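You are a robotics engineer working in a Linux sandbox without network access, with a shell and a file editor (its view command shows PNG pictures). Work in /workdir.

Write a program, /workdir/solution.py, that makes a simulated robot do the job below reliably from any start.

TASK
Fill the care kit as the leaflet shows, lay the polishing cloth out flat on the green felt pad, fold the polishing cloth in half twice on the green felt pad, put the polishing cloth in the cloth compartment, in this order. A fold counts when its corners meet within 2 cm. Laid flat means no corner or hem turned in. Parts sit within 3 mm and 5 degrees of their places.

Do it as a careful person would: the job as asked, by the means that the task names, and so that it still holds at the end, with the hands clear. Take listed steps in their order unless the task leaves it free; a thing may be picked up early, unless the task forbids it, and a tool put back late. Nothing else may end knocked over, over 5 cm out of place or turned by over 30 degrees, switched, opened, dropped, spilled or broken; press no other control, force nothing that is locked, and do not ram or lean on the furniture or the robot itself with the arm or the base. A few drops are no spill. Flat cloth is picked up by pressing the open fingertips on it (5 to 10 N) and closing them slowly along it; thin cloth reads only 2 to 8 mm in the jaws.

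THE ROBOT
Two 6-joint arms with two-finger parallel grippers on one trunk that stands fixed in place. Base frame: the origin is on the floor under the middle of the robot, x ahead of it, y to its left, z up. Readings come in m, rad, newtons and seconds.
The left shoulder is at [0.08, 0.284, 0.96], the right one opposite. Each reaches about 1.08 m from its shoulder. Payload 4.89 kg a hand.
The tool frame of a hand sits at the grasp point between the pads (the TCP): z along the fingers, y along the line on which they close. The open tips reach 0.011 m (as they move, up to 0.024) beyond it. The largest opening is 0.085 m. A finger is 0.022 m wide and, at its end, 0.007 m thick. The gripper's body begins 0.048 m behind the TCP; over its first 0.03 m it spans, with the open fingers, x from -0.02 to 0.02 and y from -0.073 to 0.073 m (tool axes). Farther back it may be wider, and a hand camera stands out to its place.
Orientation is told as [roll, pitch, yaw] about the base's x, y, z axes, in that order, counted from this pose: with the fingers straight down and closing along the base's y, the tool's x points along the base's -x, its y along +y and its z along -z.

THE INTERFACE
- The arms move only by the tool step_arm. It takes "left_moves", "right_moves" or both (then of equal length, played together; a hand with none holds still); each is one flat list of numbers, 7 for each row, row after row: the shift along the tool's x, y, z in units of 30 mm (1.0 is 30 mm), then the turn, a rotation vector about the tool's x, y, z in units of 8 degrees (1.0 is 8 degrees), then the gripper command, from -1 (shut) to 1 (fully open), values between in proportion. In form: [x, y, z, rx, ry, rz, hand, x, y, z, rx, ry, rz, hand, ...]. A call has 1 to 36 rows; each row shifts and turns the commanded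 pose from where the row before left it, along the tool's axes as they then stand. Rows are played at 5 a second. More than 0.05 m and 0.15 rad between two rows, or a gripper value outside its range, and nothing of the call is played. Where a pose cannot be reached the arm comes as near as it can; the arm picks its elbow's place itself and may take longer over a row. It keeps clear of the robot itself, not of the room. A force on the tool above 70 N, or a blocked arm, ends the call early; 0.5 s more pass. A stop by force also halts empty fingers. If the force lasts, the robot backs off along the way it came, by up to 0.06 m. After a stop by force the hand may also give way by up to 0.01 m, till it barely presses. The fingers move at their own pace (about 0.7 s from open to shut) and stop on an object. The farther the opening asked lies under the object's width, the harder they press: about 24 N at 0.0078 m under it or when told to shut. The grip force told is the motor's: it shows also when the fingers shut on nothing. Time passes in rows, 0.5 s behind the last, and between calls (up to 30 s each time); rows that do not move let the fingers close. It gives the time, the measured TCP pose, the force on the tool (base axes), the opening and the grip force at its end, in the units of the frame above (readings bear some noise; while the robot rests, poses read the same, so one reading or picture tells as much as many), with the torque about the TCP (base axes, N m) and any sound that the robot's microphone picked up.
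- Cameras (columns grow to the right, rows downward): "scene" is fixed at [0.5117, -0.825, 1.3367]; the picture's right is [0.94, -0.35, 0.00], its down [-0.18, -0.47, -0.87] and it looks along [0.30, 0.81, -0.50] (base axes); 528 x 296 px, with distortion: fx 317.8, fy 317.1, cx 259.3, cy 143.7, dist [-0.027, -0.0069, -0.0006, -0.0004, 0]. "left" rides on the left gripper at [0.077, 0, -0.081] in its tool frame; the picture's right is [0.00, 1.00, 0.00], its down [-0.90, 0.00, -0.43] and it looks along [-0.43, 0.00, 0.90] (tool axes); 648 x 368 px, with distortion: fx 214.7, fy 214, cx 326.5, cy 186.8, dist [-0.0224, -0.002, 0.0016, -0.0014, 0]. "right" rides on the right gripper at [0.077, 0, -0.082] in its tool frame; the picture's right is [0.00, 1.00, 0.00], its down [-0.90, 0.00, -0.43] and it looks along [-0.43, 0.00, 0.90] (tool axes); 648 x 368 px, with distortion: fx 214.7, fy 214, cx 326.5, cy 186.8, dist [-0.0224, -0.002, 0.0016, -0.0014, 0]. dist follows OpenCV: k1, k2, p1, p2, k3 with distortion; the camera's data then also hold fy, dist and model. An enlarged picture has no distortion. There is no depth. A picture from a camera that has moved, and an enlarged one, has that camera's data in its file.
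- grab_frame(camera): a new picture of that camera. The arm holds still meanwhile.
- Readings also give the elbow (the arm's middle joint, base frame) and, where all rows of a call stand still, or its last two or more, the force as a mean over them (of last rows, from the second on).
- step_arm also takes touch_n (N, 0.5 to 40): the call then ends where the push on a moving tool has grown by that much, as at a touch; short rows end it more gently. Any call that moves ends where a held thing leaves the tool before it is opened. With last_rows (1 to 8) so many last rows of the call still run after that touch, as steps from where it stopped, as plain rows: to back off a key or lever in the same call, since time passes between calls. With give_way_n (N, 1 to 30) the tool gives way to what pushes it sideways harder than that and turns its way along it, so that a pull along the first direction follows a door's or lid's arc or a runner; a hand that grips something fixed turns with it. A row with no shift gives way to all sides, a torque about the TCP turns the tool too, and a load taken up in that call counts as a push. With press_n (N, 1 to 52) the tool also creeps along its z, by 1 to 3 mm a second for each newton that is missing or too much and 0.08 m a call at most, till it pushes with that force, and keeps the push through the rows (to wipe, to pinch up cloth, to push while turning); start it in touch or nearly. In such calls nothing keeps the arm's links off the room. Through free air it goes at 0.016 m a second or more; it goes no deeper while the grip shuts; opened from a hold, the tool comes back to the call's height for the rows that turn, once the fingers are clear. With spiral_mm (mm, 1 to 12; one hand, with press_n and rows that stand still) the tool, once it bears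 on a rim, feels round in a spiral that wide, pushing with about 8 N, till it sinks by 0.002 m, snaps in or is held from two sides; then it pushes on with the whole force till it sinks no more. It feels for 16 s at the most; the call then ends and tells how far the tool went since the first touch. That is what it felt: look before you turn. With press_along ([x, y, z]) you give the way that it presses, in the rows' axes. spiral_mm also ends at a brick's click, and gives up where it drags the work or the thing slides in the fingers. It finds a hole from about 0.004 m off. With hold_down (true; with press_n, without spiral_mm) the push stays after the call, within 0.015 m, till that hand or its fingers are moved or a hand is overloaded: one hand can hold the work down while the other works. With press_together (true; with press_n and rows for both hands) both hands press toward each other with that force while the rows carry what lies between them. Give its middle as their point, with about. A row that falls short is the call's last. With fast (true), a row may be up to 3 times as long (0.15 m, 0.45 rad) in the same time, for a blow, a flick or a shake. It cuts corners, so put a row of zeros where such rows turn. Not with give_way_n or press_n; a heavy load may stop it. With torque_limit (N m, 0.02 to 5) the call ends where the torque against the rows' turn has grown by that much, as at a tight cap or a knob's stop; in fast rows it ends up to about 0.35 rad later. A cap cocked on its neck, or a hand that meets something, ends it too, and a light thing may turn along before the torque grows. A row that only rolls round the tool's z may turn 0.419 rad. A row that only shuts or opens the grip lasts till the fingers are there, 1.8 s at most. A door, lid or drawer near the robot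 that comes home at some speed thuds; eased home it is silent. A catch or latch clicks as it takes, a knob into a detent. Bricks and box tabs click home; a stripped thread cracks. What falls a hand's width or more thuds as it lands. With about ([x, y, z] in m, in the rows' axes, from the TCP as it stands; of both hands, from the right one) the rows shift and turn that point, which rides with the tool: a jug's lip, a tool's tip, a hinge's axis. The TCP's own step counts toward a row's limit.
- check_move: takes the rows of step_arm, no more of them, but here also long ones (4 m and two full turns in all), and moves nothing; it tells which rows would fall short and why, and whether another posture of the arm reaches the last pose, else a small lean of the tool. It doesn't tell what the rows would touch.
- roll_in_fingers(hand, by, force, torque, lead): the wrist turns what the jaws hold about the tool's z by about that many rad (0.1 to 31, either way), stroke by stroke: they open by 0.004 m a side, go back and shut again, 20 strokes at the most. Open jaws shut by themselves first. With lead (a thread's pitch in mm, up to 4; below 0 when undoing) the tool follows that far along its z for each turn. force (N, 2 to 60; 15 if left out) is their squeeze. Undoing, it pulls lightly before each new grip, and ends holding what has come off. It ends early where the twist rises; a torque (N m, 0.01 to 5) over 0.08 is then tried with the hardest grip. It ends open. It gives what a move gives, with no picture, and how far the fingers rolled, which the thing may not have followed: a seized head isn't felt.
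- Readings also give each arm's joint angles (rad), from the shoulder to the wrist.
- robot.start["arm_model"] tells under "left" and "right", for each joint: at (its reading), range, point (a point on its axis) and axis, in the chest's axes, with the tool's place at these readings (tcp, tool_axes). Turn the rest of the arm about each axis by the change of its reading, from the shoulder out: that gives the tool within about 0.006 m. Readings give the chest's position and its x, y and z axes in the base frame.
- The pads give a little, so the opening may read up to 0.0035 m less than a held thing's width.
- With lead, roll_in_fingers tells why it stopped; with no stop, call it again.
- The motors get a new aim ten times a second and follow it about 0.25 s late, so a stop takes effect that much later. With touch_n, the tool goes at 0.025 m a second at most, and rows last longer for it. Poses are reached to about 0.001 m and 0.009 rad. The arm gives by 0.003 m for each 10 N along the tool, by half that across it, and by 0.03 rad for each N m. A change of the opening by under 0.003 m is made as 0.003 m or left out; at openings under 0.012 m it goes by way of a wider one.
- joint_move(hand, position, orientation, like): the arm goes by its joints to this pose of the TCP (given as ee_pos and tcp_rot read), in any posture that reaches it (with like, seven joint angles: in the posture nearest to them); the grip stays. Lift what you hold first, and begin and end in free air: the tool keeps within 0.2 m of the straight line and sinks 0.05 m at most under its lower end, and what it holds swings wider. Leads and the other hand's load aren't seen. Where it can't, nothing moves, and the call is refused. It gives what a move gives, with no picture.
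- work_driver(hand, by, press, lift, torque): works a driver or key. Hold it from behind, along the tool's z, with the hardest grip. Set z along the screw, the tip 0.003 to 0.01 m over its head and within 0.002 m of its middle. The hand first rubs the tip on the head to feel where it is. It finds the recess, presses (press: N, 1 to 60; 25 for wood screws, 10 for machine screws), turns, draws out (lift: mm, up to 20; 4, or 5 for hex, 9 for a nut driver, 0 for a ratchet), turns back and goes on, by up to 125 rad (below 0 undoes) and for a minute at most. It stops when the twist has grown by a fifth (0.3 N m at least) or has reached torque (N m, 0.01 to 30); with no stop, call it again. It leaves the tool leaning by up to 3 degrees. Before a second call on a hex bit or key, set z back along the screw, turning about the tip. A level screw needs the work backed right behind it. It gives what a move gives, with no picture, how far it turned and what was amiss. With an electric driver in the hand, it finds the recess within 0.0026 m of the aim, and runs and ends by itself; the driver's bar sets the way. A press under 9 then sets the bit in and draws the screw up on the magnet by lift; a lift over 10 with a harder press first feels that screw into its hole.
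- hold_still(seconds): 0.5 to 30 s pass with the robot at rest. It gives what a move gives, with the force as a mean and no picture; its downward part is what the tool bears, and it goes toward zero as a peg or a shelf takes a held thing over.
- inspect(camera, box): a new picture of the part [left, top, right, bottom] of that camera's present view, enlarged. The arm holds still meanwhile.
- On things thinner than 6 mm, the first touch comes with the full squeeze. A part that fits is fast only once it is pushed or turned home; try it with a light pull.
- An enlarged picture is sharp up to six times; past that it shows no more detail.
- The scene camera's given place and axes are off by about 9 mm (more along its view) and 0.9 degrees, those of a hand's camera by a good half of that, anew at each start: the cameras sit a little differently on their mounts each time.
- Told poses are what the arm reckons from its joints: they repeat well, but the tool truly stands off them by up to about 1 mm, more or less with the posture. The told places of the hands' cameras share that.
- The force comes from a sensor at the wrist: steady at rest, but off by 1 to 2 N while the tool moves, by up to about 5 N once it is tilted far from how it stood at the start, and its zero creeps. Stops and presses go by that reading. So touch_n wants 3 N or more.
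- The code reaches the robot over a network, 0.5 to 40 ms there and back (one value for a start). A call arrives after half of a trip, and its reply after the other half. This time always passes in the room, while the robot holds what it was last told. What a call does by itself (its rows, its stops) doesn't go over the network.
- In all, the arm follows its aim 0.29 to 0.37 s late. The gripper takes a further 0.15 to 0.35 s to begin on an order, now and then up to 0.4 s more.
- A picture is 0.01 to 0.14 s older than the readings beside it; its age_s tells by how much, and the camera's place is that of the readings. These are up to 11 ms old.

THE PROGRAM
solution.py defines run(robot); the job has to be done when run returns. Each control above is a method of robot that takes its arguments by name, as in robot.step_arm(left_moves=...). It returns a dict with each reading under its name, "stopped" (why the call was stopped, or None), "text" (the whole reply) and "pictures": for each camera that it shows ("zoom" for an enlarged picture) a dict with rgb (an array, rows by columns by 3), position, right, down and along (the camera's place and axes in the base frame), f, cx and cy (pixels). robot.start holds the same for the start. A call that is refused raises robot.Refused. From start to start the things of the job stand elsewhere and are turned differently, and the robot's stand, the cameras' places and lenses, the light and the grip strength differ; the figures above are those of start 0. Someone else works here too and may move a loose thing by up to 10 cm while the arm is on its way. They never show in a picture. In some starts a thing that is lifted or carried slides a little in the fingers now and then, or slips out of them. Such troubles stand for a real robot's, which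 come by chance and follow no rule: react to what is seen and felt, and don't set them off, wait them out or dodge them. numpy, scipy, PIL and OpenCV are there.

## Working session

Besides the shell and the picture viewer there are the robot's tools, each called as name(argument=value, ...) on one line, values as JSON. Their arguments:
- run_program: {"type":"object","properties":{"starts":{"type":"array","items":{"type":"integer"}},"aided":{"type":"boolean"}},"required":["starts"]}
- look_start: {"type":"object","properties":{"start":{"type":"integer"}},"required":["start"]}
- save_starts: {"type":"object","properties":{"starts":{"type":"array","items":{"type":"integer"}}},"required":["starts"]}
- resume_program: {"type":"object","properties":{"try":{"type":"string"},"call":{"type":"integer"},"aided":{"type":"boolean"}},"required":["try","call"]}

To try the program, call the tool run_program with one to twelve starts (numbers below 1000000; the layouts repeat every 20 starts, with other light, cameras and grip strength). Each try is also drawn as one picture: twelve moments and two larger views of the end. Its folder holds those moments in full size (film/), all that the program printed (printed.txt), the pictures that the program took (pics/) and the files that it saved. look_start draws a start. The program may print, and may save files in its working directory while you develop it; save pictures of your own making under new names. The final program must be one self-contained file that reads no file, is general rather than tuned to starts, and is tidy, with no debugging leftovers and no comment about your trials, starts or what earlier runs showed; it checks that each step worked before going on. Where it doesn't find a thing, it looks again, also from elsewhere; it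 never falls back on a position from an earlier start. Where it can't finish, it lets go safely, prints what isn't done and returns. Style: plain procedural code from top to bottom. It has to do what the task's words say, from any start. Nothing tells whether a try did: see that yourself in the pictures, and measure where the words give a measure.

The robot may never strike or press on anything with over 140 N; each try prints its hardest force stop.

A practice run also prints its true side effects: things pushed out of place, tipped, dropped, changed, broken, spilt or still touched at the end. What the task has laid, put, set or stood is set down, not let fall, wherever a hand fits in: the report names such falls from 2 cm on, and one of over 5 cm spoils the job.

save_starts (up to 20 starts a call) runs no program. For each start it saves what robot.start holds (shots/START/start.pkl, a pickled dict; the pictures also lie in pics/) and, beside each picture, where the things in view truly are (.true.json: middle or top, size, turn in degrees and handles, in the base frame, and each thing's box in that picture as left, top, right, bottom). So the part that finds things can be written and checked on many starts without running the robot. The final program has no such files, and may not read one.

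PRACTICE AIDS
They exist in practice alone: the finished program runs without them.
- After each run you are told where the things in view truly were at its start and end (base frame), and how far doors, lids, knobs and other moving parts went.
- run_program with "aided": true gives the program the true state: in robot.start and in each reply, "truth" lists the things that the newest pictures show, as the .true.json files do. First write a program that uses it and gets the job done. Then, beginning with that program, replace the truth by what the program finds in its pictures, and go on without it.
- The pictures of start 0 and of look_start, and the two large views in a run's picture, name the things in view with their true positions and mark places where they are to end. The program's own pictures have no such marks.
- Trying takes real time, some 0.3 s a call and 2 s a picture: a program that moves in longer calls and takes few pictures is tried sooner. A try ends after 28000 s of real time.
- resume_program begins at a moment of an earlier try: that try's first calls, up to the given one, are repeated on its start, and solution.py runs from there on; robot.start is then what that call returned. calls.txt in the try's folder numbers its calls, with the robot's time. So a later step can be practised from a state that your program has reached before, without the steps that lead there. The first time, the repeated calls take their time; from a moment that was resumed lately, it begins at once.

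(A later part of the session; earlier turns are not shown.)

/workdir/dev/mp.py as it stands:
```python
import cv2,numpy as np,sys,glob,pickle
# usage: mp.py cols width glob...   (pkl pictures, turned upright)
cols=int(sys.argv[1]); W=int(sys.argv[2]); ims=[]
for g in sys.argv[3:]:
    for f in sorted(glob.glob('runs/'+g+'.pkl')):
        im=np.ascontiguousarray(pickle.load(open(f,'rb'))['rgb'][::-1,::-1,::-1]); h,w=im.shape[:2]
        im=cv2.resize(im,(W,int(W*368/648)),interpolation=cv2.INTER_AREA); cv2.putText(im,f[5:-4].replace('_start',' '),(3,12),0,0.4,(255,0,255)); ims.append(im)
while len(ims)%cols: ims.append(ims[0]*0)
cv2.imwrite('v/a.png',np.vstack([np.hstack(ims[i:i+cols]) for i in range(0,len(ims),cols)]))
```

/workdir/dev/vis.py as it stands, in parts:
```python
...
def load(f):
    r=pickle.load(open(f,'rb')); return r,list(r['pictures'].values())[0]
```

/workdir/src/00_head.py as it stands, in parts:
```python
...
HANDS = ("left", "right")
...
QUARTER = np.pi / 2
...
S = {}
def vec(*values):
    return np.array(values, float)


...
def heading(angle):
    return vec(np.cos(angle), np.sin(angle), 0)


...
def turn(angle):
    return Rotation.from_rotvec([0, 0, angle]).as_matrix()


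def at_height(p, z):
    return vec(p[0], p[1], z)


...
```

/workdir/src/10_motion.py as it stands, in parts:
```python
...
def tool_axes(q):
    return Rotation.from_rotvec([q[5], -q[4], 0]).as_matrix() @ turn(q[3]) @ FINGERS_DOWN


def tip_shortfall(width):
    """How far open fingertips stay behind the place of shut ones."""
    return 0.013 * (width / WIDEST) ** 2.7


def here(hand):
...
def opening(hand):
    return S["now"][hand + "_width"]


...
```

View /workdir/v/a.png

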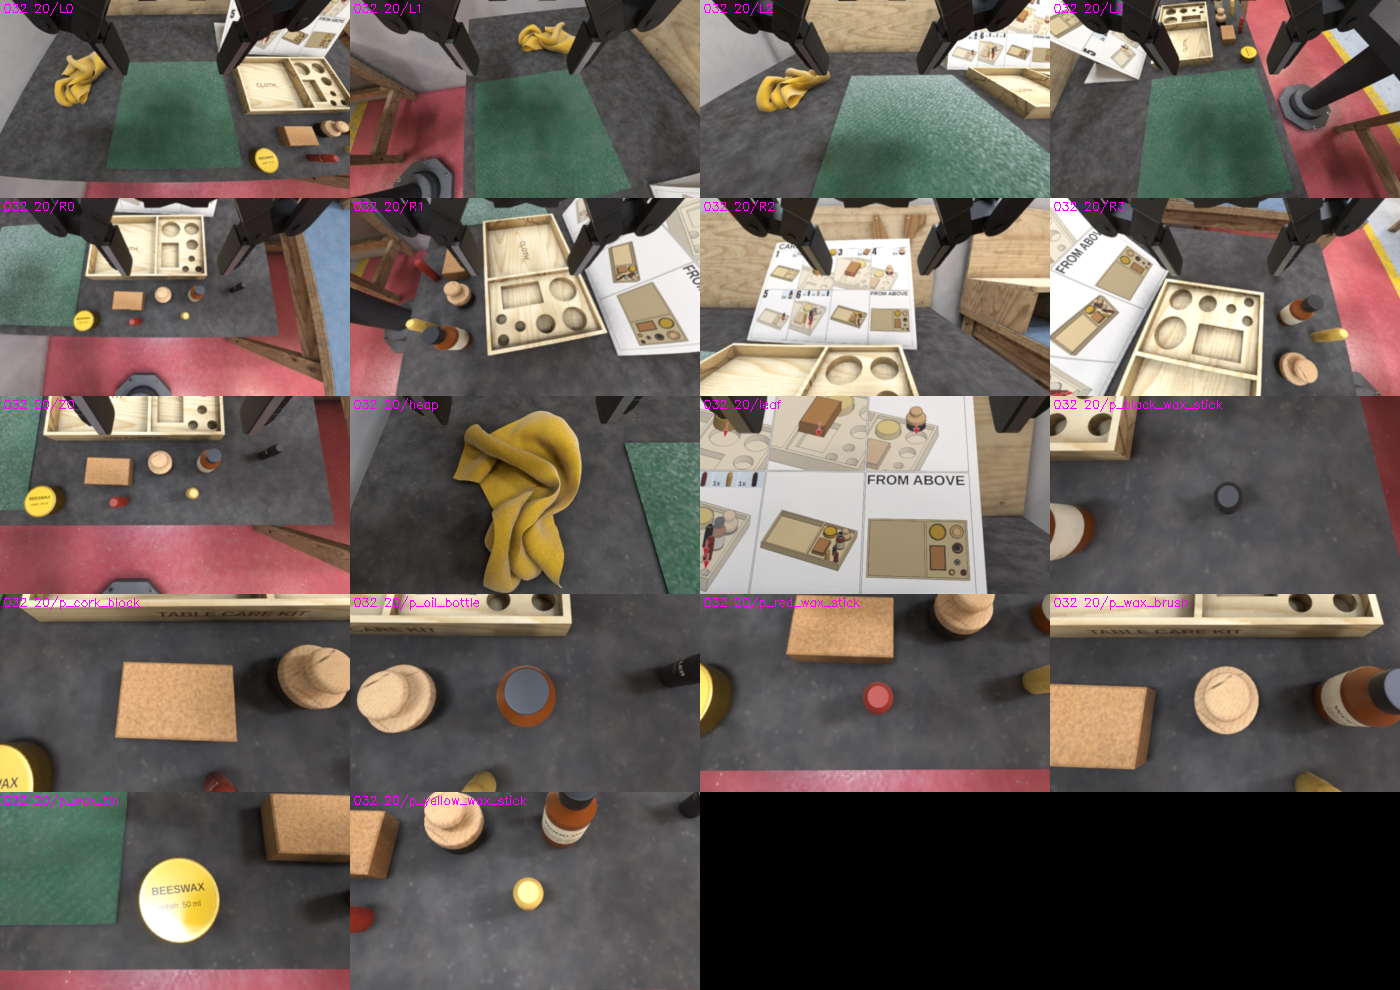

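run_program(starts=[24,25,26,27,28,29,30,31,32,33], aided=true)

```text
start 24: the program ran to its end; ended at 31 s after 31 calls; force stops 0; side effects: none; picture: runs/033_start24/film.png
truly, at the start (base frame, m): cork block middle [0.689, -0.104, 0.755], turned -93.0 degrees; wax tin middle [0.712, -0.344, 0.756], turned 77.0 degrees; wax brush middle [0.627, -0.329, 0.77], turned -93.0 degrees; oil bottle middle [0.614, -0.265, 0.786], turned -2.0 degrees; yellow wax stick middle [0.714, -0.506, 0.771], turned -4.0 degrees; red wax stick middle [0.717, -0.262, 0.771], turned 30.0 degrees; black wax stick middle [0.898, -0.501, 0.771], turned -16.0 degrees; polishing cloth middle [0.872, 0.437, 0.757], its own corners [[0.802, 0.449, 0.741], [0.786, 0.382, 0.749], [0.955, 0.456, 0.741], [0.882, 0.538, 0.741]], 25% lying open; green felt pad top [0.795, 0.115, 0.743], turned -90.0 degrees; cloth compartment top [0.862, -0.2, 0.746], turned -90.0 degrees; care kit tray middle [0.862, -0.27, 0.757], turned -90.0 degrees; leaflet middle [1.121, -0.298, 0.873], turned -79.0 degrees
truly, at the end (base frame, m): cork block middle [0.689, -0.104, 0.755], turned -93.0 degrees; wax tin middle [0.712, -0.344, 0.756], turned 77.0 degrees; wax brush middle [0.627, -0.329, 0.77], turned -93.0 degrees; oil bottle middle [0.614, -0.265, 0.786], turned -2.0 degrees; yellow wax stick middle [0.714, -0.506, 0.771], turned -4.0 degrees; red wax stick middle [0.717, -0.262, 0.771], turned 30.0 degrees; black wax stick middle [0.898, -0.501, 0.771], turned -16.0 degrees; polishing cloth middle [0.872, 0.437, 0.757], its own corners [[0.802, 0.449, 0.741], [0.786, 0.382, 0.749], [0.955, 0.456, 0.741], [0.882, 0.538, 0.741]], 25% lying open; green felt pad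 top [0.795, 0.115, 0.743], turned -90.0 degrees; cloth compartment top [0.862, -0.2, 0.746], turned -90.0 degrees; care kit tray middle [0.862, -0.27, 0.757], turned -90.0 degrees; leaflet middle [1.121, -0.298, 0.873], turned -79.0 degrees
40.404730796813965

start 25: the program ran to its end; ended at 30 s after 31 calls; force stops 0; side effects: none; picture: runs/033_start25/film.png
truly, at the start (base frame, m): cork block middle [0.66, -0.166, 0.755], turned 94.0 degrees; wax tin middle [0.7, -0.092, 0.756], turned -87.0 degrees; wax brush middle [0.716, -0.259, 0.77], turned -115.0 degrees; oil bottle middle [0.668, -0.332, 0.786], turned 10.0 degrees; yellow wax stick middle [0.65, -0.481, 0.771], turned 3.0 degrees; red wax stick middle [0.663, -0.244, 0.771], turned 84.0 degrees; black wax stick middle [0.647, -0.393, 0.771], turned 97.0 degrees; polishing cloth middle [0.795, 0.476, 0.756], its own corners [[0.686, 0.485, 0.741], [0.709, 0.412, 0.75], [0.871, 0.496, 0.741], [0.841, 0.581, 0.741]], 29% lying open; green felt pad top [0.795, 0.115, 0.743], turned -90.0 degrees; cloth compartment top [0.862, -0.2, 0.746], turned -90.0 degrees; care kit tray middle [0.862, -0.27, 0.757], turned -90.0 degrees
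truly, at the end (base frame, m): cork block middle [0.66, -0.166, 0.755], turned 94.0 degrees; wax tin middle [0.7, -0.092, 0.756], turned -87.0 degrees; wax brush middle [0.716, -0.259, 0.77], turned -115.0 degrees; oil bottle middle [0.668, -0.332, 0.786], turned 10.0 degrees; yellow wax stick middle [0.65, -0.481, 0.771], turned 3.0 degrees; red wax stick middle [0.663, -0.244, 0.771], turned 84.0 degrees; black wax stick middle [0.647, -0.393, 0.771], turned 97.0 degrees; polishing cloth middle [0.795, 0.476, 0.756], its own corners [[0.686, 0.485, 0.741], [0.709, 0.412, 0.75], [0.871, 0.496, 0.741], [0.841, 0.581, 0.741]], 29% lying open; green felt pad top [0.795, 0.115, 0.743], turned -90.0 degrees; cloth compartment top [0.862, -0.2, 0.746], turned -90.0 degrees; care kit tray middle [0.862, -0.27, 0.757], turned -90.0 degrees; leaflet middle [1.122, -0.275, 0.873], turned -100.0 degrees
39.96920990943909

start 26: the program ran to its end; ended at 26 s after 31 calls; force stops 0; side effects: none; picture: runs/033_start26/film.png
truly, at the start (base frame, m): cork block middle [0.671, -0.163, 0.755], turned -71.0 degrees; wax tin middle [0.676, -0.054, 0.756], turned -82.0 degrees; wax brush middle [0.715, -0.524, 0.77], turned -50.0 degrees; oil bottle middle [0.717, -0.282, 0.786], turned 118.0 degrees; yellow wax stick middle [0.636, -0.459, 0.771], turned 116.0 degrees; red wax stick middle [0.653, -0.281, 0.771], turned -87.0 degrees; black wax stick middle [0.652, -0.358, 0.771], turned -99.0 degrees; polishing cloth middle [0.813, 0.548, 0.755], its own corners [[0.73, 0.549, 0.741], [0.729, 0.48, 0.75], [0.919, 0.574, 0.741], [0.801, 0.639, 0.741]], 29% lying open; green felt pad top [0.795, 0.165, 0.743], turned -90.0 degrees; cloth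 compartment top [0.862, -0.15, 0.746], turned -90.0 degrees; care kit tray middle [0.862, -0.22, 0.757], turned -90.0 degrees
truly, at the end (base frame, m): cork block middle [0.671, -0.163, 0.755], turned -71.0 degrees; wax tin middle [0.676, -0.054, 0.756], turned -82.0 degrees; wax brush middle [0.715, -0.524, 0.77], turned -50.0 degrees; oil bottle middle [0.717, -0.282, 0.786], turned 118.0 degrees; yellow wax stick middle [0.636, -0.459, 0.771], turned 116.0 degrees; red wax stick middle [0.653, -0.281, 0.771], turned -87.0 degrees; black wax stick middle [0.652, -0.358, 0.771], turned -99.0 degrees; polishing cloth middle [0.813, 0.548, 0.755], its own corners [[0.73, 0.549, 0.741], [0.729, 0.48, 0.75], [0.919, 0.574, 0.741], [0.801, 0.639, 0.741]], 29% lying open; green felt pad top [0.795, 0.165, 0.743], turned -90.0 degrees; cloth compartment top [0.862, -0.15, 0.746], turned -90.0 degrees; care kit tray middle [0.862, -0.22, 0.757], turned -90.0 degrees
36.986525535583496

start 27: the program ran to its end; ended at 26 s after 31 calls; force stops 0; side effects: none; picture: runs/033_start27/film.png
truly, at the start (base frame, m): cork block middle [0.669, -0.192, 0.755], turned 106.0 degrees; wax tin middle [0.67, -0.067, 0.756], turned -107.0 degrees; wax brush middle [0.696, -0.291, 0.77], turned -3.0 degrees; oil bottle middle [0.779, -0.436, 0.786], turned -110.0 degrees; yellow wax stick middle [0.691, -0.342, 0.771], turned -128.0 degrees; red wax stick middle [0.73, -0.413, 0.771], turned 91.0 degrees; black wax stick middle [0.66, -0.5, 0.771], turned 45.0 degrees; polishing cloth middle [0.806, 0.419, 0.756], its own corners [[0.698, 0.436, 0.747], [0.721, 0.362, 0.749], [0.902, 0.429, 0.741], [0.87, 0.509, 0.741]], 29% lying open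; green felt pad top [0.795, 0.165, 0.743], turned -90.0 degrees; cloth compartment top [0.862, -0.15, 0.746], turned -90.0 degrees; care kit tray middle [0.862, -0.22, 0.757], turned -90.0 degrees
truly, at the end (base frame, m): cork block middle [0.669, -0.192, 0.755], turned 106.0 degrees; wax tin middle [0.67, -0.067, 0.756], turned -107.0 degrees; wax brush middle [0.696, -0.291, 0.77], turned -3.0 degrees; oil bottle middle [0.779, -0.436, 0.786], turned -110.0 degrees; yellow wax stick middle [0.691, -0.342, 0.771], turned -128.0 degrees; red wax stick middle [0.73, -0.413, 0.771], turned 91.0 degrees; black wax stick middle [0.66, -0.5, 0.771], turned 45.0 degrees; polishing cloth middle [0.806, 0.419, 0.756], its own corners [[0.698, 0.436, 0.747], [0.721, 0.362, 0.749], [0.902, 0.429, 0.741], [0.87, 0.509, 0.741]], 29% lying open; green felt pad top [0.795, 0.165, 0.743], turned -90.0 degrees; cloth compartment top [0.862, -0.15, 0.746], turned -90.0 degrees; care kit tray middle [0.862, -0.22, 0.757], turned -90.0 degrees
35.560354471206665

start 28: the program ran to its end; ended at 29 s after 31 calls; force stops 0; side effects: none; picture: runs/033_start28/film.png
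truly, at the start (base frame, m): cork block middle [0.735, -0.18, 0.755], turned 99.0 degrees; wax tin middle [0.702, -0.076, 0.756], turned 173.0 degrees; wax brush middle [0.838, -0.513, 0.77], turned -90.0 degrees; oil bottle middle [0.725, -0.264, 0.786], turned 82.0 degrees; yellow wax stick middle [0.784, -0.277, 0.771], turned -104.0 degrees; red wax stick middle [0.683, -0.375, 0.771], turned 87.0 degrees; black wax stick middle [0.84, -0.419, 0.771], turned 63.0 degrees; polishing cloth middle [0.831, 0.504, 0.756], its own corners [[0.73, 0.5, 0.741], [0.766, 0.43, 0.749], [0.912, 0.546, 0.741], [0.797, 0.59, 0.741]], 26% lying open; green felt pad top [0.845, 0.165, 0.743], turned -90.0 degrees; cloth compartment top [0.912, -0.15, 0.746], turned -90.0 degrees
truly, at the end (base frame, m): cork block middle [0.735, -0.18, 0.755], turned 99.0 degrees; wax tin middle [0.702, -0.076, 0.756], turned 173.0 degrees; wax brush middle [0.838, -0.513, 0.77], turned -90.0 degrees; oil bottle middle [0.725, -0.264, 0.786], turned 82.0 degrees; yellow wax stick middle [0.784, -0.277, 0.771], turned -104.0 degrees; red wax stick middle [0.683, -0.375, 0.771], turned 87.0 degrees; black wax stick middle [0.84, -0.419, 0.771], turned 63.0 degrees; polishing cloth middle [0.831, 0.504, 0.756], its own corners [[0.73, 0.5, 0.741], [0.766, 0.43, 0.749], [0.912, 0.546, 0.741], [0.797, 0.59, 0.741]], 26% lying open; green felt pad top [0.845, 0.165, 0.743], turned -90.0 degrees; cloth compartment top [0.912, -0.15, 0.746], turned -90.0 degrees; care kit tray middle [0.912, -0.22, 0.757], turned -90.0 degrees; leaflet middle [1.137, -0.088, 0.873], turned -92.0 degrees
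41.15669083595276

start 29: the program ran to its end; ended at 26 s after 31 calls; force stops 0; side effects: none; picture: runs/033_start29/film.png
truly, at the start (base frame, m): cork block middle [0.683, -0.308, 0.755], turned -81.0 degrees; wax tin middle [0.653, -0.19, 0.756], turned -100.0 degrees; wax brush middle [0.663, -0.402, 0.77], turned 107.0 degrees; oil bottle middle [0.723, -0.177, 0.786], turned -174.0 degrees; yellow wax stick middle [0.704, -0.62, 0.771], turned 46.0 degrees; red wax stick middle [0.72, -0.23, 0.771], turned -95.0 degrees; black wax stick middle [0.698, -0.546, 0.771], turned -170.0 degrees; polishing cloth middle [0.758, 0.36, 0.756], its own corners [[0.654, 0.396, 0.743], [0.664, 0.324, 0.751], [0.854, 0.337, 0.741], [0.802, 0.465, 0.741]], 30% lying open; green felt pad top [0.795, 0.065, 0.743], turned -90.0 degrees; cloth compartment top [0.862, -0.25, 0.746], turned -90.0 degrees; care kit tray middle [0.862, -0.32, 0.757], turned -90.0 degrees
truly, at the end (base frame, m): cork block middle [0.683, -0.308, 0.755], turned -81.0 degrees; wax tin middle [0.653, -0.19, 0.756], turned -100.0 degrees; wax brush middle [0.663, -0.402, 0.77], turned 107.0 degrees; oil bottle middle [0.723, -0.177, 0.786], turned -174.0 degrees; yellow wax stick middle [0.704, -0.62, 0.771], turned 46.0 degrees; red wax stick middle [0.72, -0.23, 0.771], turned -95.0 degrees; black wax stick middle [0.698, -0.546, 0.771], turned -170.0 degrees; polishing cloth middle [0.758, 0.36, 0.756], its own corners [[0.654, 0.396, 0.743], [0.664, 0.324, 0.751], [0.854, 0.337, 0.741], [0.802, 0.465, 0.741]], 30% lying open; green felt pad top [0.795, 0.065, 0.743], turned -90.0 degrees; cloth compartment top [0.862, -0.25, 0.746], turned -90.0 degrees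; care kit tray middle [0.862, -0.32, 0.757], turned -90.0 degrees
38.44597864151001

start 30: the program ran to its end; ended at 28 s after 31 calls; force stops 0; side effects: none; picture: runs/033_start30/film.png
truly, at the start (base frame, m): cork block middle [0.698, -0.188, 0.755], turned -95.0 degrees; wax tin middle [0.645, -0.095, 0.756], turned -58.0 degrees; wax brush middle [0.684, -0.551, 0.77], turned -96.0 degrees; oil bottle middle [0.675, -0.259, 0.786], turned -121.0 degrees; yellow wax stick middle [0.71, -0.388, 0.771], turned -129.0 degrees; red wax stick middle [0.71, -0.329, 0.771], turned -61.0 degrees; black wax stick middle [0.617, -0.228, 0.771], turned 140.0 degrees; polishing cloth middle [0.843, 0.473, 0.758], its own corners [[0.76, 0.499, 0.742], [0.764, 0.425, 0.755], [0.949, 0.477, 0.741], [0.847, 0.566, 0.741]], 26% lying open; green felt pad top [0.795, 0.115, 0.743], turned -90.0 degrees; cloth compartment top [0.862, -0.2, 0.746], turned -90.0 degrees; care kit tray middle [0.862, -0.27, 0.757], turned -90.0 degrees
truly, at the end (base frame, m): cork block middle [0.698, -0.188, 0.755], turned -95.0 degrees; wax tin middle [0.645, -0.095, 0.756], turned -58.0 degrees; wax brush middle [0.684, -0.551, 0.77], turned -96.0 degrees; oil bottle middle [0.675, -0.259, 0.786], turned -121.0 degrees; yellow wax stick middle [0.71, -0.388, 0.771], turned -129.0 degrees; red wax stick middle [0.71, -0.329, 0.771], turned -61.0 degrees; black wax stick middle [0.617, -0.228, 0.771], turned 140.0 degrees; polishing cloth middle [0.843, 0.473, 0.758], its own corners [[0.76, 0.499, 0.742], [0.764, 0.425, 0.755], [0.949, 0.477, 0.741], [0.847, 0.566, 0.741]], 26% lying open; green felt pad top [0.795, 0.115, 0.743], turned -90.0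 degrees; cloth compartment top [0.862, -0.2, 0.746], turned -90.0 degrees; care kit tray middle [0.862, -0.27, 0.757], turned -90.0 degrees
39.026615858078

start 31: the program ran to its end; ended at 28 s after 31 calls; force stops 0; side effects: none; picture: runs/033_start31/film.png
truly, at the start (base frame, m): cork block middle [0.687, -0.068, 0.755], turned -80.0 degrees; wax tin middle [0.674, -0.245, 0.756], turned -44.0 degrees; wax brush middle [0.73, -0.421, 0.77], turned -133.0 degrees; oil bottle middle [0.691, -0.147, 0.786], turned -55.0 degrees; yellow wax stick middle [0.627, -0.153, 0.771], turned -46.0 degrees; red wax stick middle [0.636, -0.349, 0.771], turned -123.0 degrees; black wax stick middle [0.728, -0.326, 0.771], turned -25.0 degrees; polishing cloth middle [0.772, 0.597, 0.755], its own corners [[0.661, 0.58, 0.741], [0.707, 0.512, 0.748], [0.853, 0.634, 0.741], [0.731, 0.681, 0.741]], 33% lying open; green felt pad top [0.795, 0.215, 0.743], turned -90.0 degrees; cloth compartment top [0.862, -0.1, 0.746], turned -90.0 degrees; care kit tray middle [0.862, -0.17, 0.757], turned -90.0 degrees
truly, at the end (base frame, m): cork block middle [0.687, -0.068, 0.755], turned -80.0 degrees; wax tin middle [0.674, -0.245, 0.756], turned -44.0 degrees; wax brush middle [0.73, -0.421, 0.77], turned -133.0 degrees; oil bottle middle [0.691, -0.147, 0.786], turned -55.0 degrees; yellow wax stick middle [0.627, -0.153, 0.771], turned -46.0 degrees; red wax stick middle [0.636, -0.349, 0.771], turned -123.0 degrees; black wax stick middle [0.728, -0.326, 0.771], turned -25.0 degrees; polishing cloth middle [0.772, 0.597, 0.755], its own corners [[0.661, 0.58, 0.741], [0.707, 0.512, 0.748], [0.853, 0.634, 0.741], [0.731, 0.681, 0.741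]], 33% lying open; green felt pad top [0.795, 0.215, 0.743], turned -90.0 degrees; cloth compartment top [0.862, -0.1, 0.746], turned -90.0 degrees; care kit tray middle [0.862, -0.17, 0.757], turned -90.0 degrees; leaflet middle [1.125, -0.057, 0.873], turned -104.0 degrees
40.03227424621582

start 32: the program ran to its end; ended at 26 s after 31 calls; force stops 0; side effects: none; picture: runs/033_start32/film.png
truly, at the start (base frame, m): cork block middle [0.693, -0.183, 0.755], turned -90.0 degrees; wax tin middle [0.608, -0.107, 0.756], turned 171.0 degrees; wax brush middle [0.687, -0.263, 0.77], turned -115.0 degrees; oil bottle middle [0.705, -0.106, 0.786], turned -70.0 degrees; yellow wax stick middle [0.617, -0.214, 0.771], turned -132.0 degrees; red wax stick middle [0.688, -0.433, 0.771], turned 63.0 degrees; black wax stick middle [0.63, -0.259, 0.771], turned 6.0 degrees; polishing cloth middle [0.754, 0.422, 0.755], its own corners [[0.666, 0.444, 0.741], [0.669, 0.364, 0.75], [0.848, 0.44, 0.741], [0.768, 0.529, 0.741]], 28% lying open; green felt pad top [0.795, 0.115, 0.743], turned -90.0 degrees; cloth compartment top [0.862, -0.2, 0.746], turned -90.0 degrees; care kit tray middle [0.862, -0.27, 0.757], turned -90.0 degrees
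truly, at the end (base frame, m): cork block middle [0.693, -0.183, 0.755], turned -90.0 degrees; wax tin middle [0.608, -0.107, 0.756], turned 171.0 degrees; wax brush middle [0.687, -0.263, 0.77], turned -115.0 degrees; oil bottle middle [0.705, -0.106, 0.786], turned -70.0 degrees; yellow wax stick middle [0.617, -0.214, 0.771], turned -132.0 degrees; red wax stick middle [0.688, -0.433, 0.771], turned 63.0 degrees; black wax stick middle [0.63, -0.259, 0.771], turned 6.0 degrees; polishing cloth middle [0.754, 0.422, 0.755], its own corners [[0.666, 0.444, 0.741], [0.669, 0.364, 0.75], [0.848, 0.44, 0.741], [0.768, 0.529, 0.741]], 28% lying open; green felt pad top [0.795, 0.115, 0.743], turned -90.0 degrees; cloth compartment top [0.862, -0.2, 0.746], turned -90.0 degrees; care kit tray middle [0.862, -0.27, 0.757], turned -90.0 degrees
36.686453104019165

start 33: the program ran to its end; ended at 28 s after 31 calls; force stops 0; side effects: none; picture: runs/033_start33/film.png
truly, at the start (base frame, m): cork block middle [0.644, -0.224, 0.755], turned -180.0 degrees; wax tin middle [0.677, -0.13, 0.756], turned -87.0 degrees; wax brush middle [0.691, -0.362, 0.77], turned -79.0 degrees; oil bottle middle [0.619, -0.343, 0.786], turned 49.0 degrees; yellow wax stick middle [0.722, -0.232, 0.771], turned -28.0 degrees; red wax stick middle [0.699, -0.518, 0.771], turned -107.0 degrees; black wax stick middle [0.669, -0.432, 0.771], turned -18.0 degrees; polishing cloth middle [0.833, 0.373, 0.757], its own corners [[0.734, 0.395, 0.741], [0.748, 0.313, 0.749], [0.925, 0.394, 0.743], [0.815, 0.469, 0.741]], 28% lying open; green felt pad top [0.795, 0.115, 0.743], turned -90.0 degrees; cloth compartment top [0.862, -0.2, 0.746], turned -90.0 degrees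; care kit tray middle [0.862, -0.27, 0.757], turned -90.0 degrees
truly, at the end (base frame, m): cork block middle [0.644, -0.224, 0.755], turned -180.0 degrees; wax tin middle [0.677, -0.13, 0.756], turned -87.0 degrees; wax brush middle [0.691, -0.362, 0.77], turned -79.0 degrees; oil bottle middle [0.619, -0.343, 0.786], turned 49.0 degrees; yellow wax stick middle [0.722, -0.232, 0.771], turned -28.0 degrees; red wax stick middle [0.699, -0.518, 0.771], turned -107.0 degrees; black wax stick middle [0.669, -0.432, 0.771], turned -18.0 degrees; polishing cloth middle [0.833, 0.373, 0.757], its own corners [[0.734, 0.395, 0.741], [0.748, 0.313, 0.749], [0.925, 0.394, 0.743], [0.815, 0.469, 0.741]], 28% lying open; green felt pad top [0.795, 0.115, 0.743], turned -90.0 degrees; cloth compartment top [0.862, -0.2, 0.746], turned -90.0 degrees; care kit tray middle [0.862, -0.27, 0.757], turned -90.0 degrees; leaflet middle [1.141, -0.257, 0.873], turned -83.0 degrees
38.76759672164917
```

```bash
cd /workdir && python dev/mp.py 3 460 '03[23]_start*/leaf'
```

```text
(no output)
```

View /workdir/v/a.png

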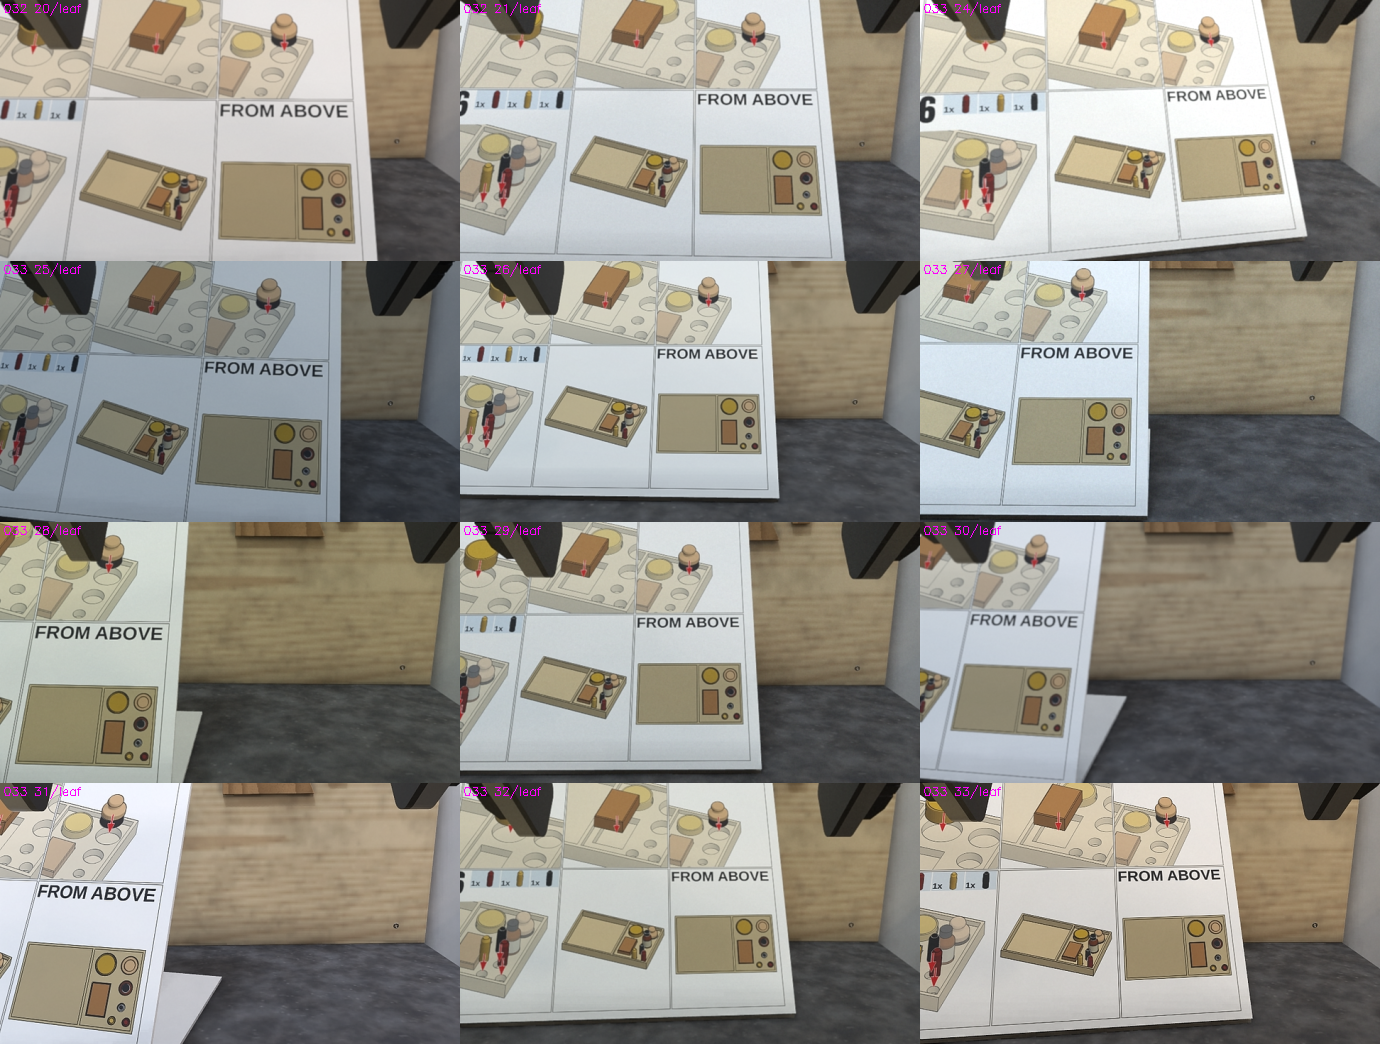

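```bash
cd /workdir
cat > src/20_vision.py <<'E'
# ---------------------------------------------------------------- pictures and geometry


def aimed(pic, mount):
    """The picture with its camera's place, axes and focal length corrected by a mount error."""
    axes = np.column_stack([pic["right"], pic["down"], pic["along"]])
    focal = vec(pic["f"], pic.get("fy", pic["f"])) * (1 + mount[6])
    return dict(pic, eye=pic["position"] + axes @ mount[:3], focal=focal,
                axes=axes @ Rotation.from_rotvec(mount[3:6]).as_matrix())


def distorted(pic, xy):
    k1, k2, p1, p2, k3 = pic.get("dist", (0, 0, 0, 0, 0))
    x, y = xy[..., 0], xy[..., 1]
    r2 = np.minimum(x * x + y * y, 4.0)
    k = 1 + r2 * (k1 + r2 * (k2 + r2 * k3))
    return np.stack([x * k + 2 * p1 * x * y + p2 * (r2 + 2 * x * x),
                     y * k + 2 * p2 * x * y + p1 * (r2 + 2 * y * y)], -1)


def project(pic, points):
    local = (points - pic["eye"]) @ pic["axes"]
    xy = local[..., :2] / np.maximum(local[..., 2:], 1e-3)
    return distorted(pic, xy) * pic["focal"] + (pic["cx"], pic["cy"])


def rays(pic, pixels):
    seen = (np.asarray(pixels, float) - (pic["cx"], pic["cy"])) / pic["focal"]
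    xy = seen
    for _ in range(6):
        xy = xy + seen - distorted(pic, xy)
    return np.concatenate([xy, np.ones_like(xy[..., :1])], -1) @ pic["axes"].T


def on_level(pic, pixels, z):
    """Where the lines of sight through these pixels meet the height z."""
    ray = rays(pic, pixels)
    return pic["eye"] + ray * ((z - pic["eye"][2]) / np.minimum(ray[..., 2], -1e-3))[..., None]


def sample(pic, image, points):
    pixels = project(pic, points).astype(np.float32)
    flat = pixels.reshape(-1, pixels.shape[-2], 2)
    values = cv2.remap(image, flat[..., 0], flat[..., 1], cv2.INTER_LINEAR)
    return values.reshape(pixels.shape[:-1] + image.shape[2:])


def grid(centre, half, z, cell):
    """Points of a level square; rows run along x and columns along y."""
    steps = np.arange(-round(half / cell), round(half / cell) + 1) * cell
    x, y = np.meshgrid(centre[0] + steps, centre[1] + steps, indexing="ij")
    return np.stack([x, y, np.full_like(x, z)], -1)


def box_corners(low, high):
    return np.array([(x, y, z) for x in (low[0], high[0]) for y in (low[1], high[1]) for z in (low[2], high[2])])


def blot(pic, mask, points):
    pixels = np.clip(project(pic, points), -5000, 5000)
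    cv2.fillConvexPoly(mask, cv2.convexHull(np.round(pixels).astype(np.int32)), 0)


def prepared(pic, hand, q, width):
    """A hand camera's picture, with a mask of what the hand's own fingers leave free."""
    pic = aimed(pic, S["mount"][hand])
    free = np.ones(pic["rgb"].shape[:2], np.float32)
    end, half = 0.003 - tip_shortfall(width), width / 2
    pieces = [box_corners((-0.014, half - 0.003, end - 0.042), (0.014, half + 0.016, end)),
              box_corners((-0.017, half - 0.003, end - 0.060), (0.017, half + 0.030, end - 0.030)),
              box_corners((-0.023, 0.4 * half, -0.090), (0.023, 0.5 * half + 0.056, end - 0.052)),
              box_corners((-0.023, 0, -0.100), (0.023, 0.050, -0.066))]
    for piece in pieces:
        for side in (1, -1):
            blot(pic, free, q[:3] + (piece * (1, side, 1)) @ tool_axes(q).T)
    colour = cv2.GaussianBlur(pic["rgb"].astype(np.float32), (0, 0), 0.7)
    return dict(pic, free=free, colour=colour, hand=hand)


def look(hand, at=None, size=None):
    """A picture from a hand; with a point and a size (m), an enlarged one of that place."""
    if at is None:
        pic = S["robot"].grab_frame(camera=hand)["pictures"][hand]
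    else:
        q = here(hand)
        axes = tool_axes(q)
        eye, view = S["camera"][hand]
        camera = dict(S["robot"].start["pictures"][hand], position=q[:3] + axes @ eye)
        camera.update(zip(("right", "down", "along"), (axes @ view).T))
        camera = aimed(camera, S["mount"][hand])
        rows, columns = camera["rgb"].shape[:2]
        rim = project(camera, at + size / 2 * np.array([heading(a) for a in np.arange(8) * np.pi / 4]))
        low = np.clip(rim.min(0), 0, (columns - 60, rows - 40))
        high = np.clip(rim.max(0), low + (60, 40), (columns, rows))
        pic = S["robot"].inspect(camera=hand, box=[int(v) for v in (*low, *high)])["pictures"]["zoom"]
    return prepared(pic, hand, here(hand), opening(hand))


def shares(pic):
    """Red, green and blue as shares of their sum."""
    return pic["colour"] / (pic["colour"].sum(-1, keepdims=True) + 12)


def greenness(pic):
    share = shares(pic)
    return share[..., 1] - share[..., 0]


def woodiness(pic):
    return np.log(pic["colour"][..., 0] + 20)


def snap(pic, image, points, normals, reach):
    """Along each normal, the offset at which the image falls most steeply, and by how much."""
    offsets = np.linspace(-reach, reach, 41)
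    lines = points[:, None] + offsets[None, :, None] * normals[:, None]
    profile = sample(pic, image, lines)
    pixel = np.linalg.norm(points - pic["eye"], axis=1).mean() / pic["focal"][0]
    slope = -ndimage.gaussian_filter1d(profile, max(1.0, 0.7 * pixel / (reach / 20)), order=1, mode="nearest")
    best = np.clip(slope.argmax(1), 1, 39)
    index = np.arange(len(points))
    before, peak, after = slope[index, best - 1], slope[index, best], slope[index, best + 1]
    fine = np.clip(0.5 * (before - after) / np.minimum(before - 2 * peak + after, -1e-9), -1, 1)
    span = int(np.clip(2.5 * pixel / (reach / 20), 4, 15))
    fall = profile[index, np.maximum(best - span, 0)] - profile[index, np.minimum(best + span, 40)]
    usable = (sample(pic, pic["free"], lines).min(1) > 0.99) & (best > 1) & (best < 39)
    return offsets[best] + fine * reach / 20, np.where(usable, fall, 0.0)


def rectangle_edges(centre, size, z, spacing=0.008, margin=0.004):
    """Points along a level rectangle, with their outward normals."""
    points, normals = [], []
    for k in range(4):
        out, along = heading(k * QUARTER), heading((k + 1) * QUARTER)
        half = size[(k + 1) % 2] / 2 - margin
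        for t in np.linspace(-half, half, int(2 * half / spacing) + 2):
            points.append(at_height(centre, z) + out * size[k % 2] / 2 + along * t)
            normals.append(out)
    return np.array(points), np.array(normals)


def circle_edges(centre, diameter, z, count=24):
    normals = np.array([heading(a) for a in np.arange(count) * 2 * np.pi / count])
    return at_height(centre, z) + normals * diameter / 2, normals


def placed(place, points):
    """Points of a thing that stands at place = [x, y, z, yaw], in the base frame."""
    return place[:3] + points @ turn(place[3]).T


def block_outline(pic, place, size, spacing=0.008):
    """The edges of a block that stand out against the table: its top's far ones and its foot's near ones."""
    points, normals = rectangle_edges((0, 0), size, size[2], spacing)
    facing = ((pic["eye"] - placed(place, points)) * (normals @ turn(place[3]).T)).sum(1) > 0
    points[facing, 2] = 0
    return points, normals


def fit_edges(pics, place, model, reaches, free=(0, 1, 3), calibrate=False):
    """Move a thing's model till its edges lie on those in the pictures.

    model(pic, place) lists (image, points, normals, least fall) in the thing's own frame. With
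    calibrate, the camera's mount error is fitted as well. Returns the place and the share of
    the edge points that were met.
    """
    place, free, hand = np.array(place, float), list(free), pics[0]["hand"]
    mount, met = S["mount"][hand], 0.0
    for reach in reaches:
        found, asked = [], 0
        for pic in pics:
            pic = aimed(pic, mount)
            for image, points, normals, least in model(pic, place):
                world, outward = placed(place, points), normals @ turn(place[3]).T
                offset, fall = snap(pic, image, world, outward, reach)
                good = fall > least
                asked += (sample(pic, pic["free"], world[None])[0] > 0.99).sum()
                pixels = project(pic, world + offset[:, None] * outward)
                found.append((pic, points[good], normals[good], pixels[good]))
        if sum(len(f[1]) for f in found) < 8:
            return place, 0.0

        def misfit(x):
            trial = place.copy()
            trial[free] = x[:len(free)]
            error = x[len(free):] if calibrate else mount
            out = []
            for pic, points, normals, pixels in found:
                world = placed(trial, points)
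                seen = on_level(aimed(pic, error), pixels, world[:, 2])
                out.append(((seen - world) * (normals @ turn(trial[3]).T)).sum(1))
            out.append(0.0003 * error / (0.005, 0.005, 0.005, 0.01, 0.01, 0.01, 0.003))
            return np.concatenate(out)

        guess = np.r_[place[free], mount] if calibrate else place[free]
        result = least_squares(misfit, guess, loss="cauchy", f_scale=max(reach / 6, 0.0004), x_scale=0.01, max_nfev=15)
        place[free] = result.x[:len(free)]
        mount = result.x[len(free):] if calibrate else mount
        met = (np.abs(result.fun[:-7]) < 0.001).sum() / max(asked, 1)
    S["mount"][hand] = mount
    return place, met


E
cat > dev/off.py <<'E'
import sys,glob,pickle,os
for f in sorted(glob.glob('/workdir/src/*.py')): exec(compile(open(f).read(),f,'exec'))
np.set_printoptions(precision=4,suppress=True,linewidth=200)
S['mount']={h:np.zeros(7) for h in HANDS}
def L(d,n):
    p=pickle.load(open(f'{d}/{n}.pkl','rb')); return prepared(p,p['hand'],p['q'],p['width'])
def TR(d):
    s=int(d.split('start')[1])%20; import json; T={}
    for f in glob.glob(f'/workdir/shots/{s}/pics/*.true.json'): T.update({t['name']:t for t in json.load(open(f))['things']})
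    for f in glob.glob(d+'/p_*.pkl'): T.update({t['name']:t for t in pickle.load(open(f,'rb'))['truth'] or []})
    return T
def show(ims,cols,W=None,out='v/a.png'):
    ims=[np.clip(i,0,255).astype(np.uint8) for i in ims]; ims=[i if i.ndim==3 else np.dstack([i]*3) for i in ims]
    W=W or 1400//cols; H=int(W*ims[0].shape[0]/ims[0].shape[1]); ims=[cv2.resize(i,(W,H),interpolation=cv2.INTER_AREA) for i in ims]
    while len(ims)%cols: ims.append(ims[0]*0)
    cv2.imwrite(out,np.vstack([np.hstack(ims[i:i+cols]) for i in range(0,len(ims),cols)])[...,::-1])
def tv(pic,c,half,z,cell=0.001,image=None):
    return np.ascontiguousarray(sample(pic,pic['rgb'] if image is None else image,grid(c,half,z,cell))[::-1,::-1])
DS=sorted(glob.glob('runs/03[23]_start*'))
E
cat > dev/t1.py <<'E'
exec(open('dev/off.py').read())
ims=[]
for d in DS:
    T=TR(d); P=vec(*T['green felt pad']['top']); S['mount']={h:np.zeros(7) for h in HANDS}
    pics=[L(d,f'L{k}') for k in range(4)]
    m=lambda pic,pl: [(greenness(pic),*block_outline(pic,pl,(0.346,0.346,0.003)),0.03)]
    pl,met=fit_edges(pics,[P[0]+.004,P[1]-.003,0.745,0],m,[0.02,0.008,0.004],(0,1,2,3),True)
    print(d[-2:],'L',(pl-[*P[:2],0.74,0])*1000,round(met,2),S['mount']['left']*1000)
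    C=P+vec(0.067,-0.385,0); pics=[L(d,f'R{k}') for k in range(4)]
    m=lambda pic,pl: [(woodiness(pic),*block_outline(pic,pl,(0.202,0.342,0.034)),0.3)]
    pl,met=fit_edges(pics,[C[0]+.004,C[1]-.003,0.745,0],m,[0.016,0.008,0.004,0.003],(0,1,2,3),True)
    print(d[-2:],'R',(pl-[*C[:2],0.74,0])*1000,round(met,2),S['mount']['right']*1000)
    if d==DS[0]:
        for n in ('R1','R3'): ims.append(tv(L(d,n),pl[:2]+[0,-0.1],0.11,pl[2]+0.022,0.0004))
        p=L(d,'R1'); ims.append(cv2.resize(p['rgb']*(0.5+0.5*p['free'][...,None])+(1-p['free'][...,None])*[80,0,80],(551,551)))
show(ims,3)
E
python dev/t1.py
```

```text
20 L [-0.822  -0.0276 21.9508 21.2822] 0.85 [ -1.2714  12.192  -10.97    10.9766   8.244  -11.084    2.2334]
20 R [-1.2328  1.0286 -5.0799  5.4945] 0.74 [  2.3587  13.9274  28.8082  74.2519  -0.948   -4.9731 -79.0272]
21 L [-1.1413  1.1872 15.4473 15.4615] 0.85 [  0.6945   5.9232 -13.0932   1.2905  -1.4319 -18.402    2.956 ]
21 R [ -0.0582  -0.2801 -18.2023   3.7651] 0.72 [  3.1742   0.9439  42.3661  41.5926  -1.5019  -2.853  -57.3291]
24 L [-0.4287  0.5469 16.4411 15.4462] 0.86 [ -4.7635   4.6541 -20.7239  -6.2537  11.225  -13.3083   8.4242]
24 R [-2.0105  0.9392 -3.3327 10.356 ] 0.75 [  2.1379  14.7782  24.9617  81.1116  -5.9352 -16.0134 -88.5382]
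25 L [ 0.1699  0.3977 29.2751 25.3371] 0.8 [ -0.9177  10.5145 -24.7612  -0.6097   8.0023 -35.5597  -4.6032]
25 R [-0.2084 -0.2129  0.5003  1.651 ] 0.89 [ 0.0425  3.1306 -7.5471  2.0281  2.7015 -2.998   6.4437]
26 L [-0.6345  0.2606 34.9879 30.9265] 0.77 [ -1.3343  15.0922 -24.5414   0.393    6.4075 -24.4206   6.0357]
26 R [-1.1437  0.4698 -0.1123  1.7513] 0.88 [ 3.8775  3.7313 -2.9728  7.7393  5.4485  5.8022  9.9145]
27 L [ 0.1347  0.1319 21.4027 14.1437] 0.83 [  2.9124   9.7939 -14.8583 -12.0885  10.4153  -9.0456   3.8183]
27 R [ 1.7002 -0.4623 -0.2829 -6.9466] 0.71 [  3.1446   7.4221   8.7091  67.9693  -9.9732  -4.0814 -29.2283]
28 L [ 0.9682  1.1926 16.033  13.9166] 0.8 [  1.6192   6.3728 -21.8635   3.6333   1.8146  -5.7272   2.6983]
28 R [-0.9756  0.9336 -4.4688 11.7082] 0.74 [  9.3834  13.1017  34.2154  69.6469  -4.5089 -15.3711 -99.1767]
29 L [-0.6245  0.0391 25.7048 22.83  ] 0.81 [ -3.219   14.4209 -19.1534   5.1473  12.1681 -18.0128   1.397 ]
29 R [ -1.4298  -0.7248 -31.5729   2.6463] 0.79 [  3.8705  -4.6314  33.2622  19.8162   0.2602  -5.6835 -21.4936]
30 L [-0.2668  1.3921 18.6596 18.6894] 0.82 [ -1.2981   8.1141 -18.8091  -1.2772   6.8274 -12.6608   4.9724]
30 R [-1.1729  1.002  -3.1863  7.0664] 0.81 [ -0.8317  13.733   28.336   78.6128   2.0746  -4.6492 -82.1976]
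31 L [ 1.0029  1.455  33.3568 26.9577] 0.73 [  3.0373  15.1357 -33.5517   7.8501   0.367  -24.7135  10.4356]
31 R [ 0.5575 -1.1834  0.3836  0.7998] 0.9 [-0.2849  0.2513 15.7568 -2.943  -7.8278  6.0465  1.4142]
32 L [-0.3097  0.7774 28.094  28.4642] 0.85 [  3.7191  15.917  -20.6244   5.1122  11.8424 -33.6608   0.0807]
32 R [-1.0746 -0.9756  0.073   0.8481] 0.94 [ -3.0917   0.8297 -13.0738  -3.7889   9.2667   0.094   19.001 ]
33 L [-0.3891  1.4766 34.4106 29.7618] 0.79 [  1.186   17.3297 -45.518    1.3157  18.6103 -29.5208  13.2454]
33 R [-0.1345 -0.2073  0.5512  0.197 ] 0.95 [-2.2612  0.184   5.3563 -4.0452  6.7391  5.0689 10.236 ]
```

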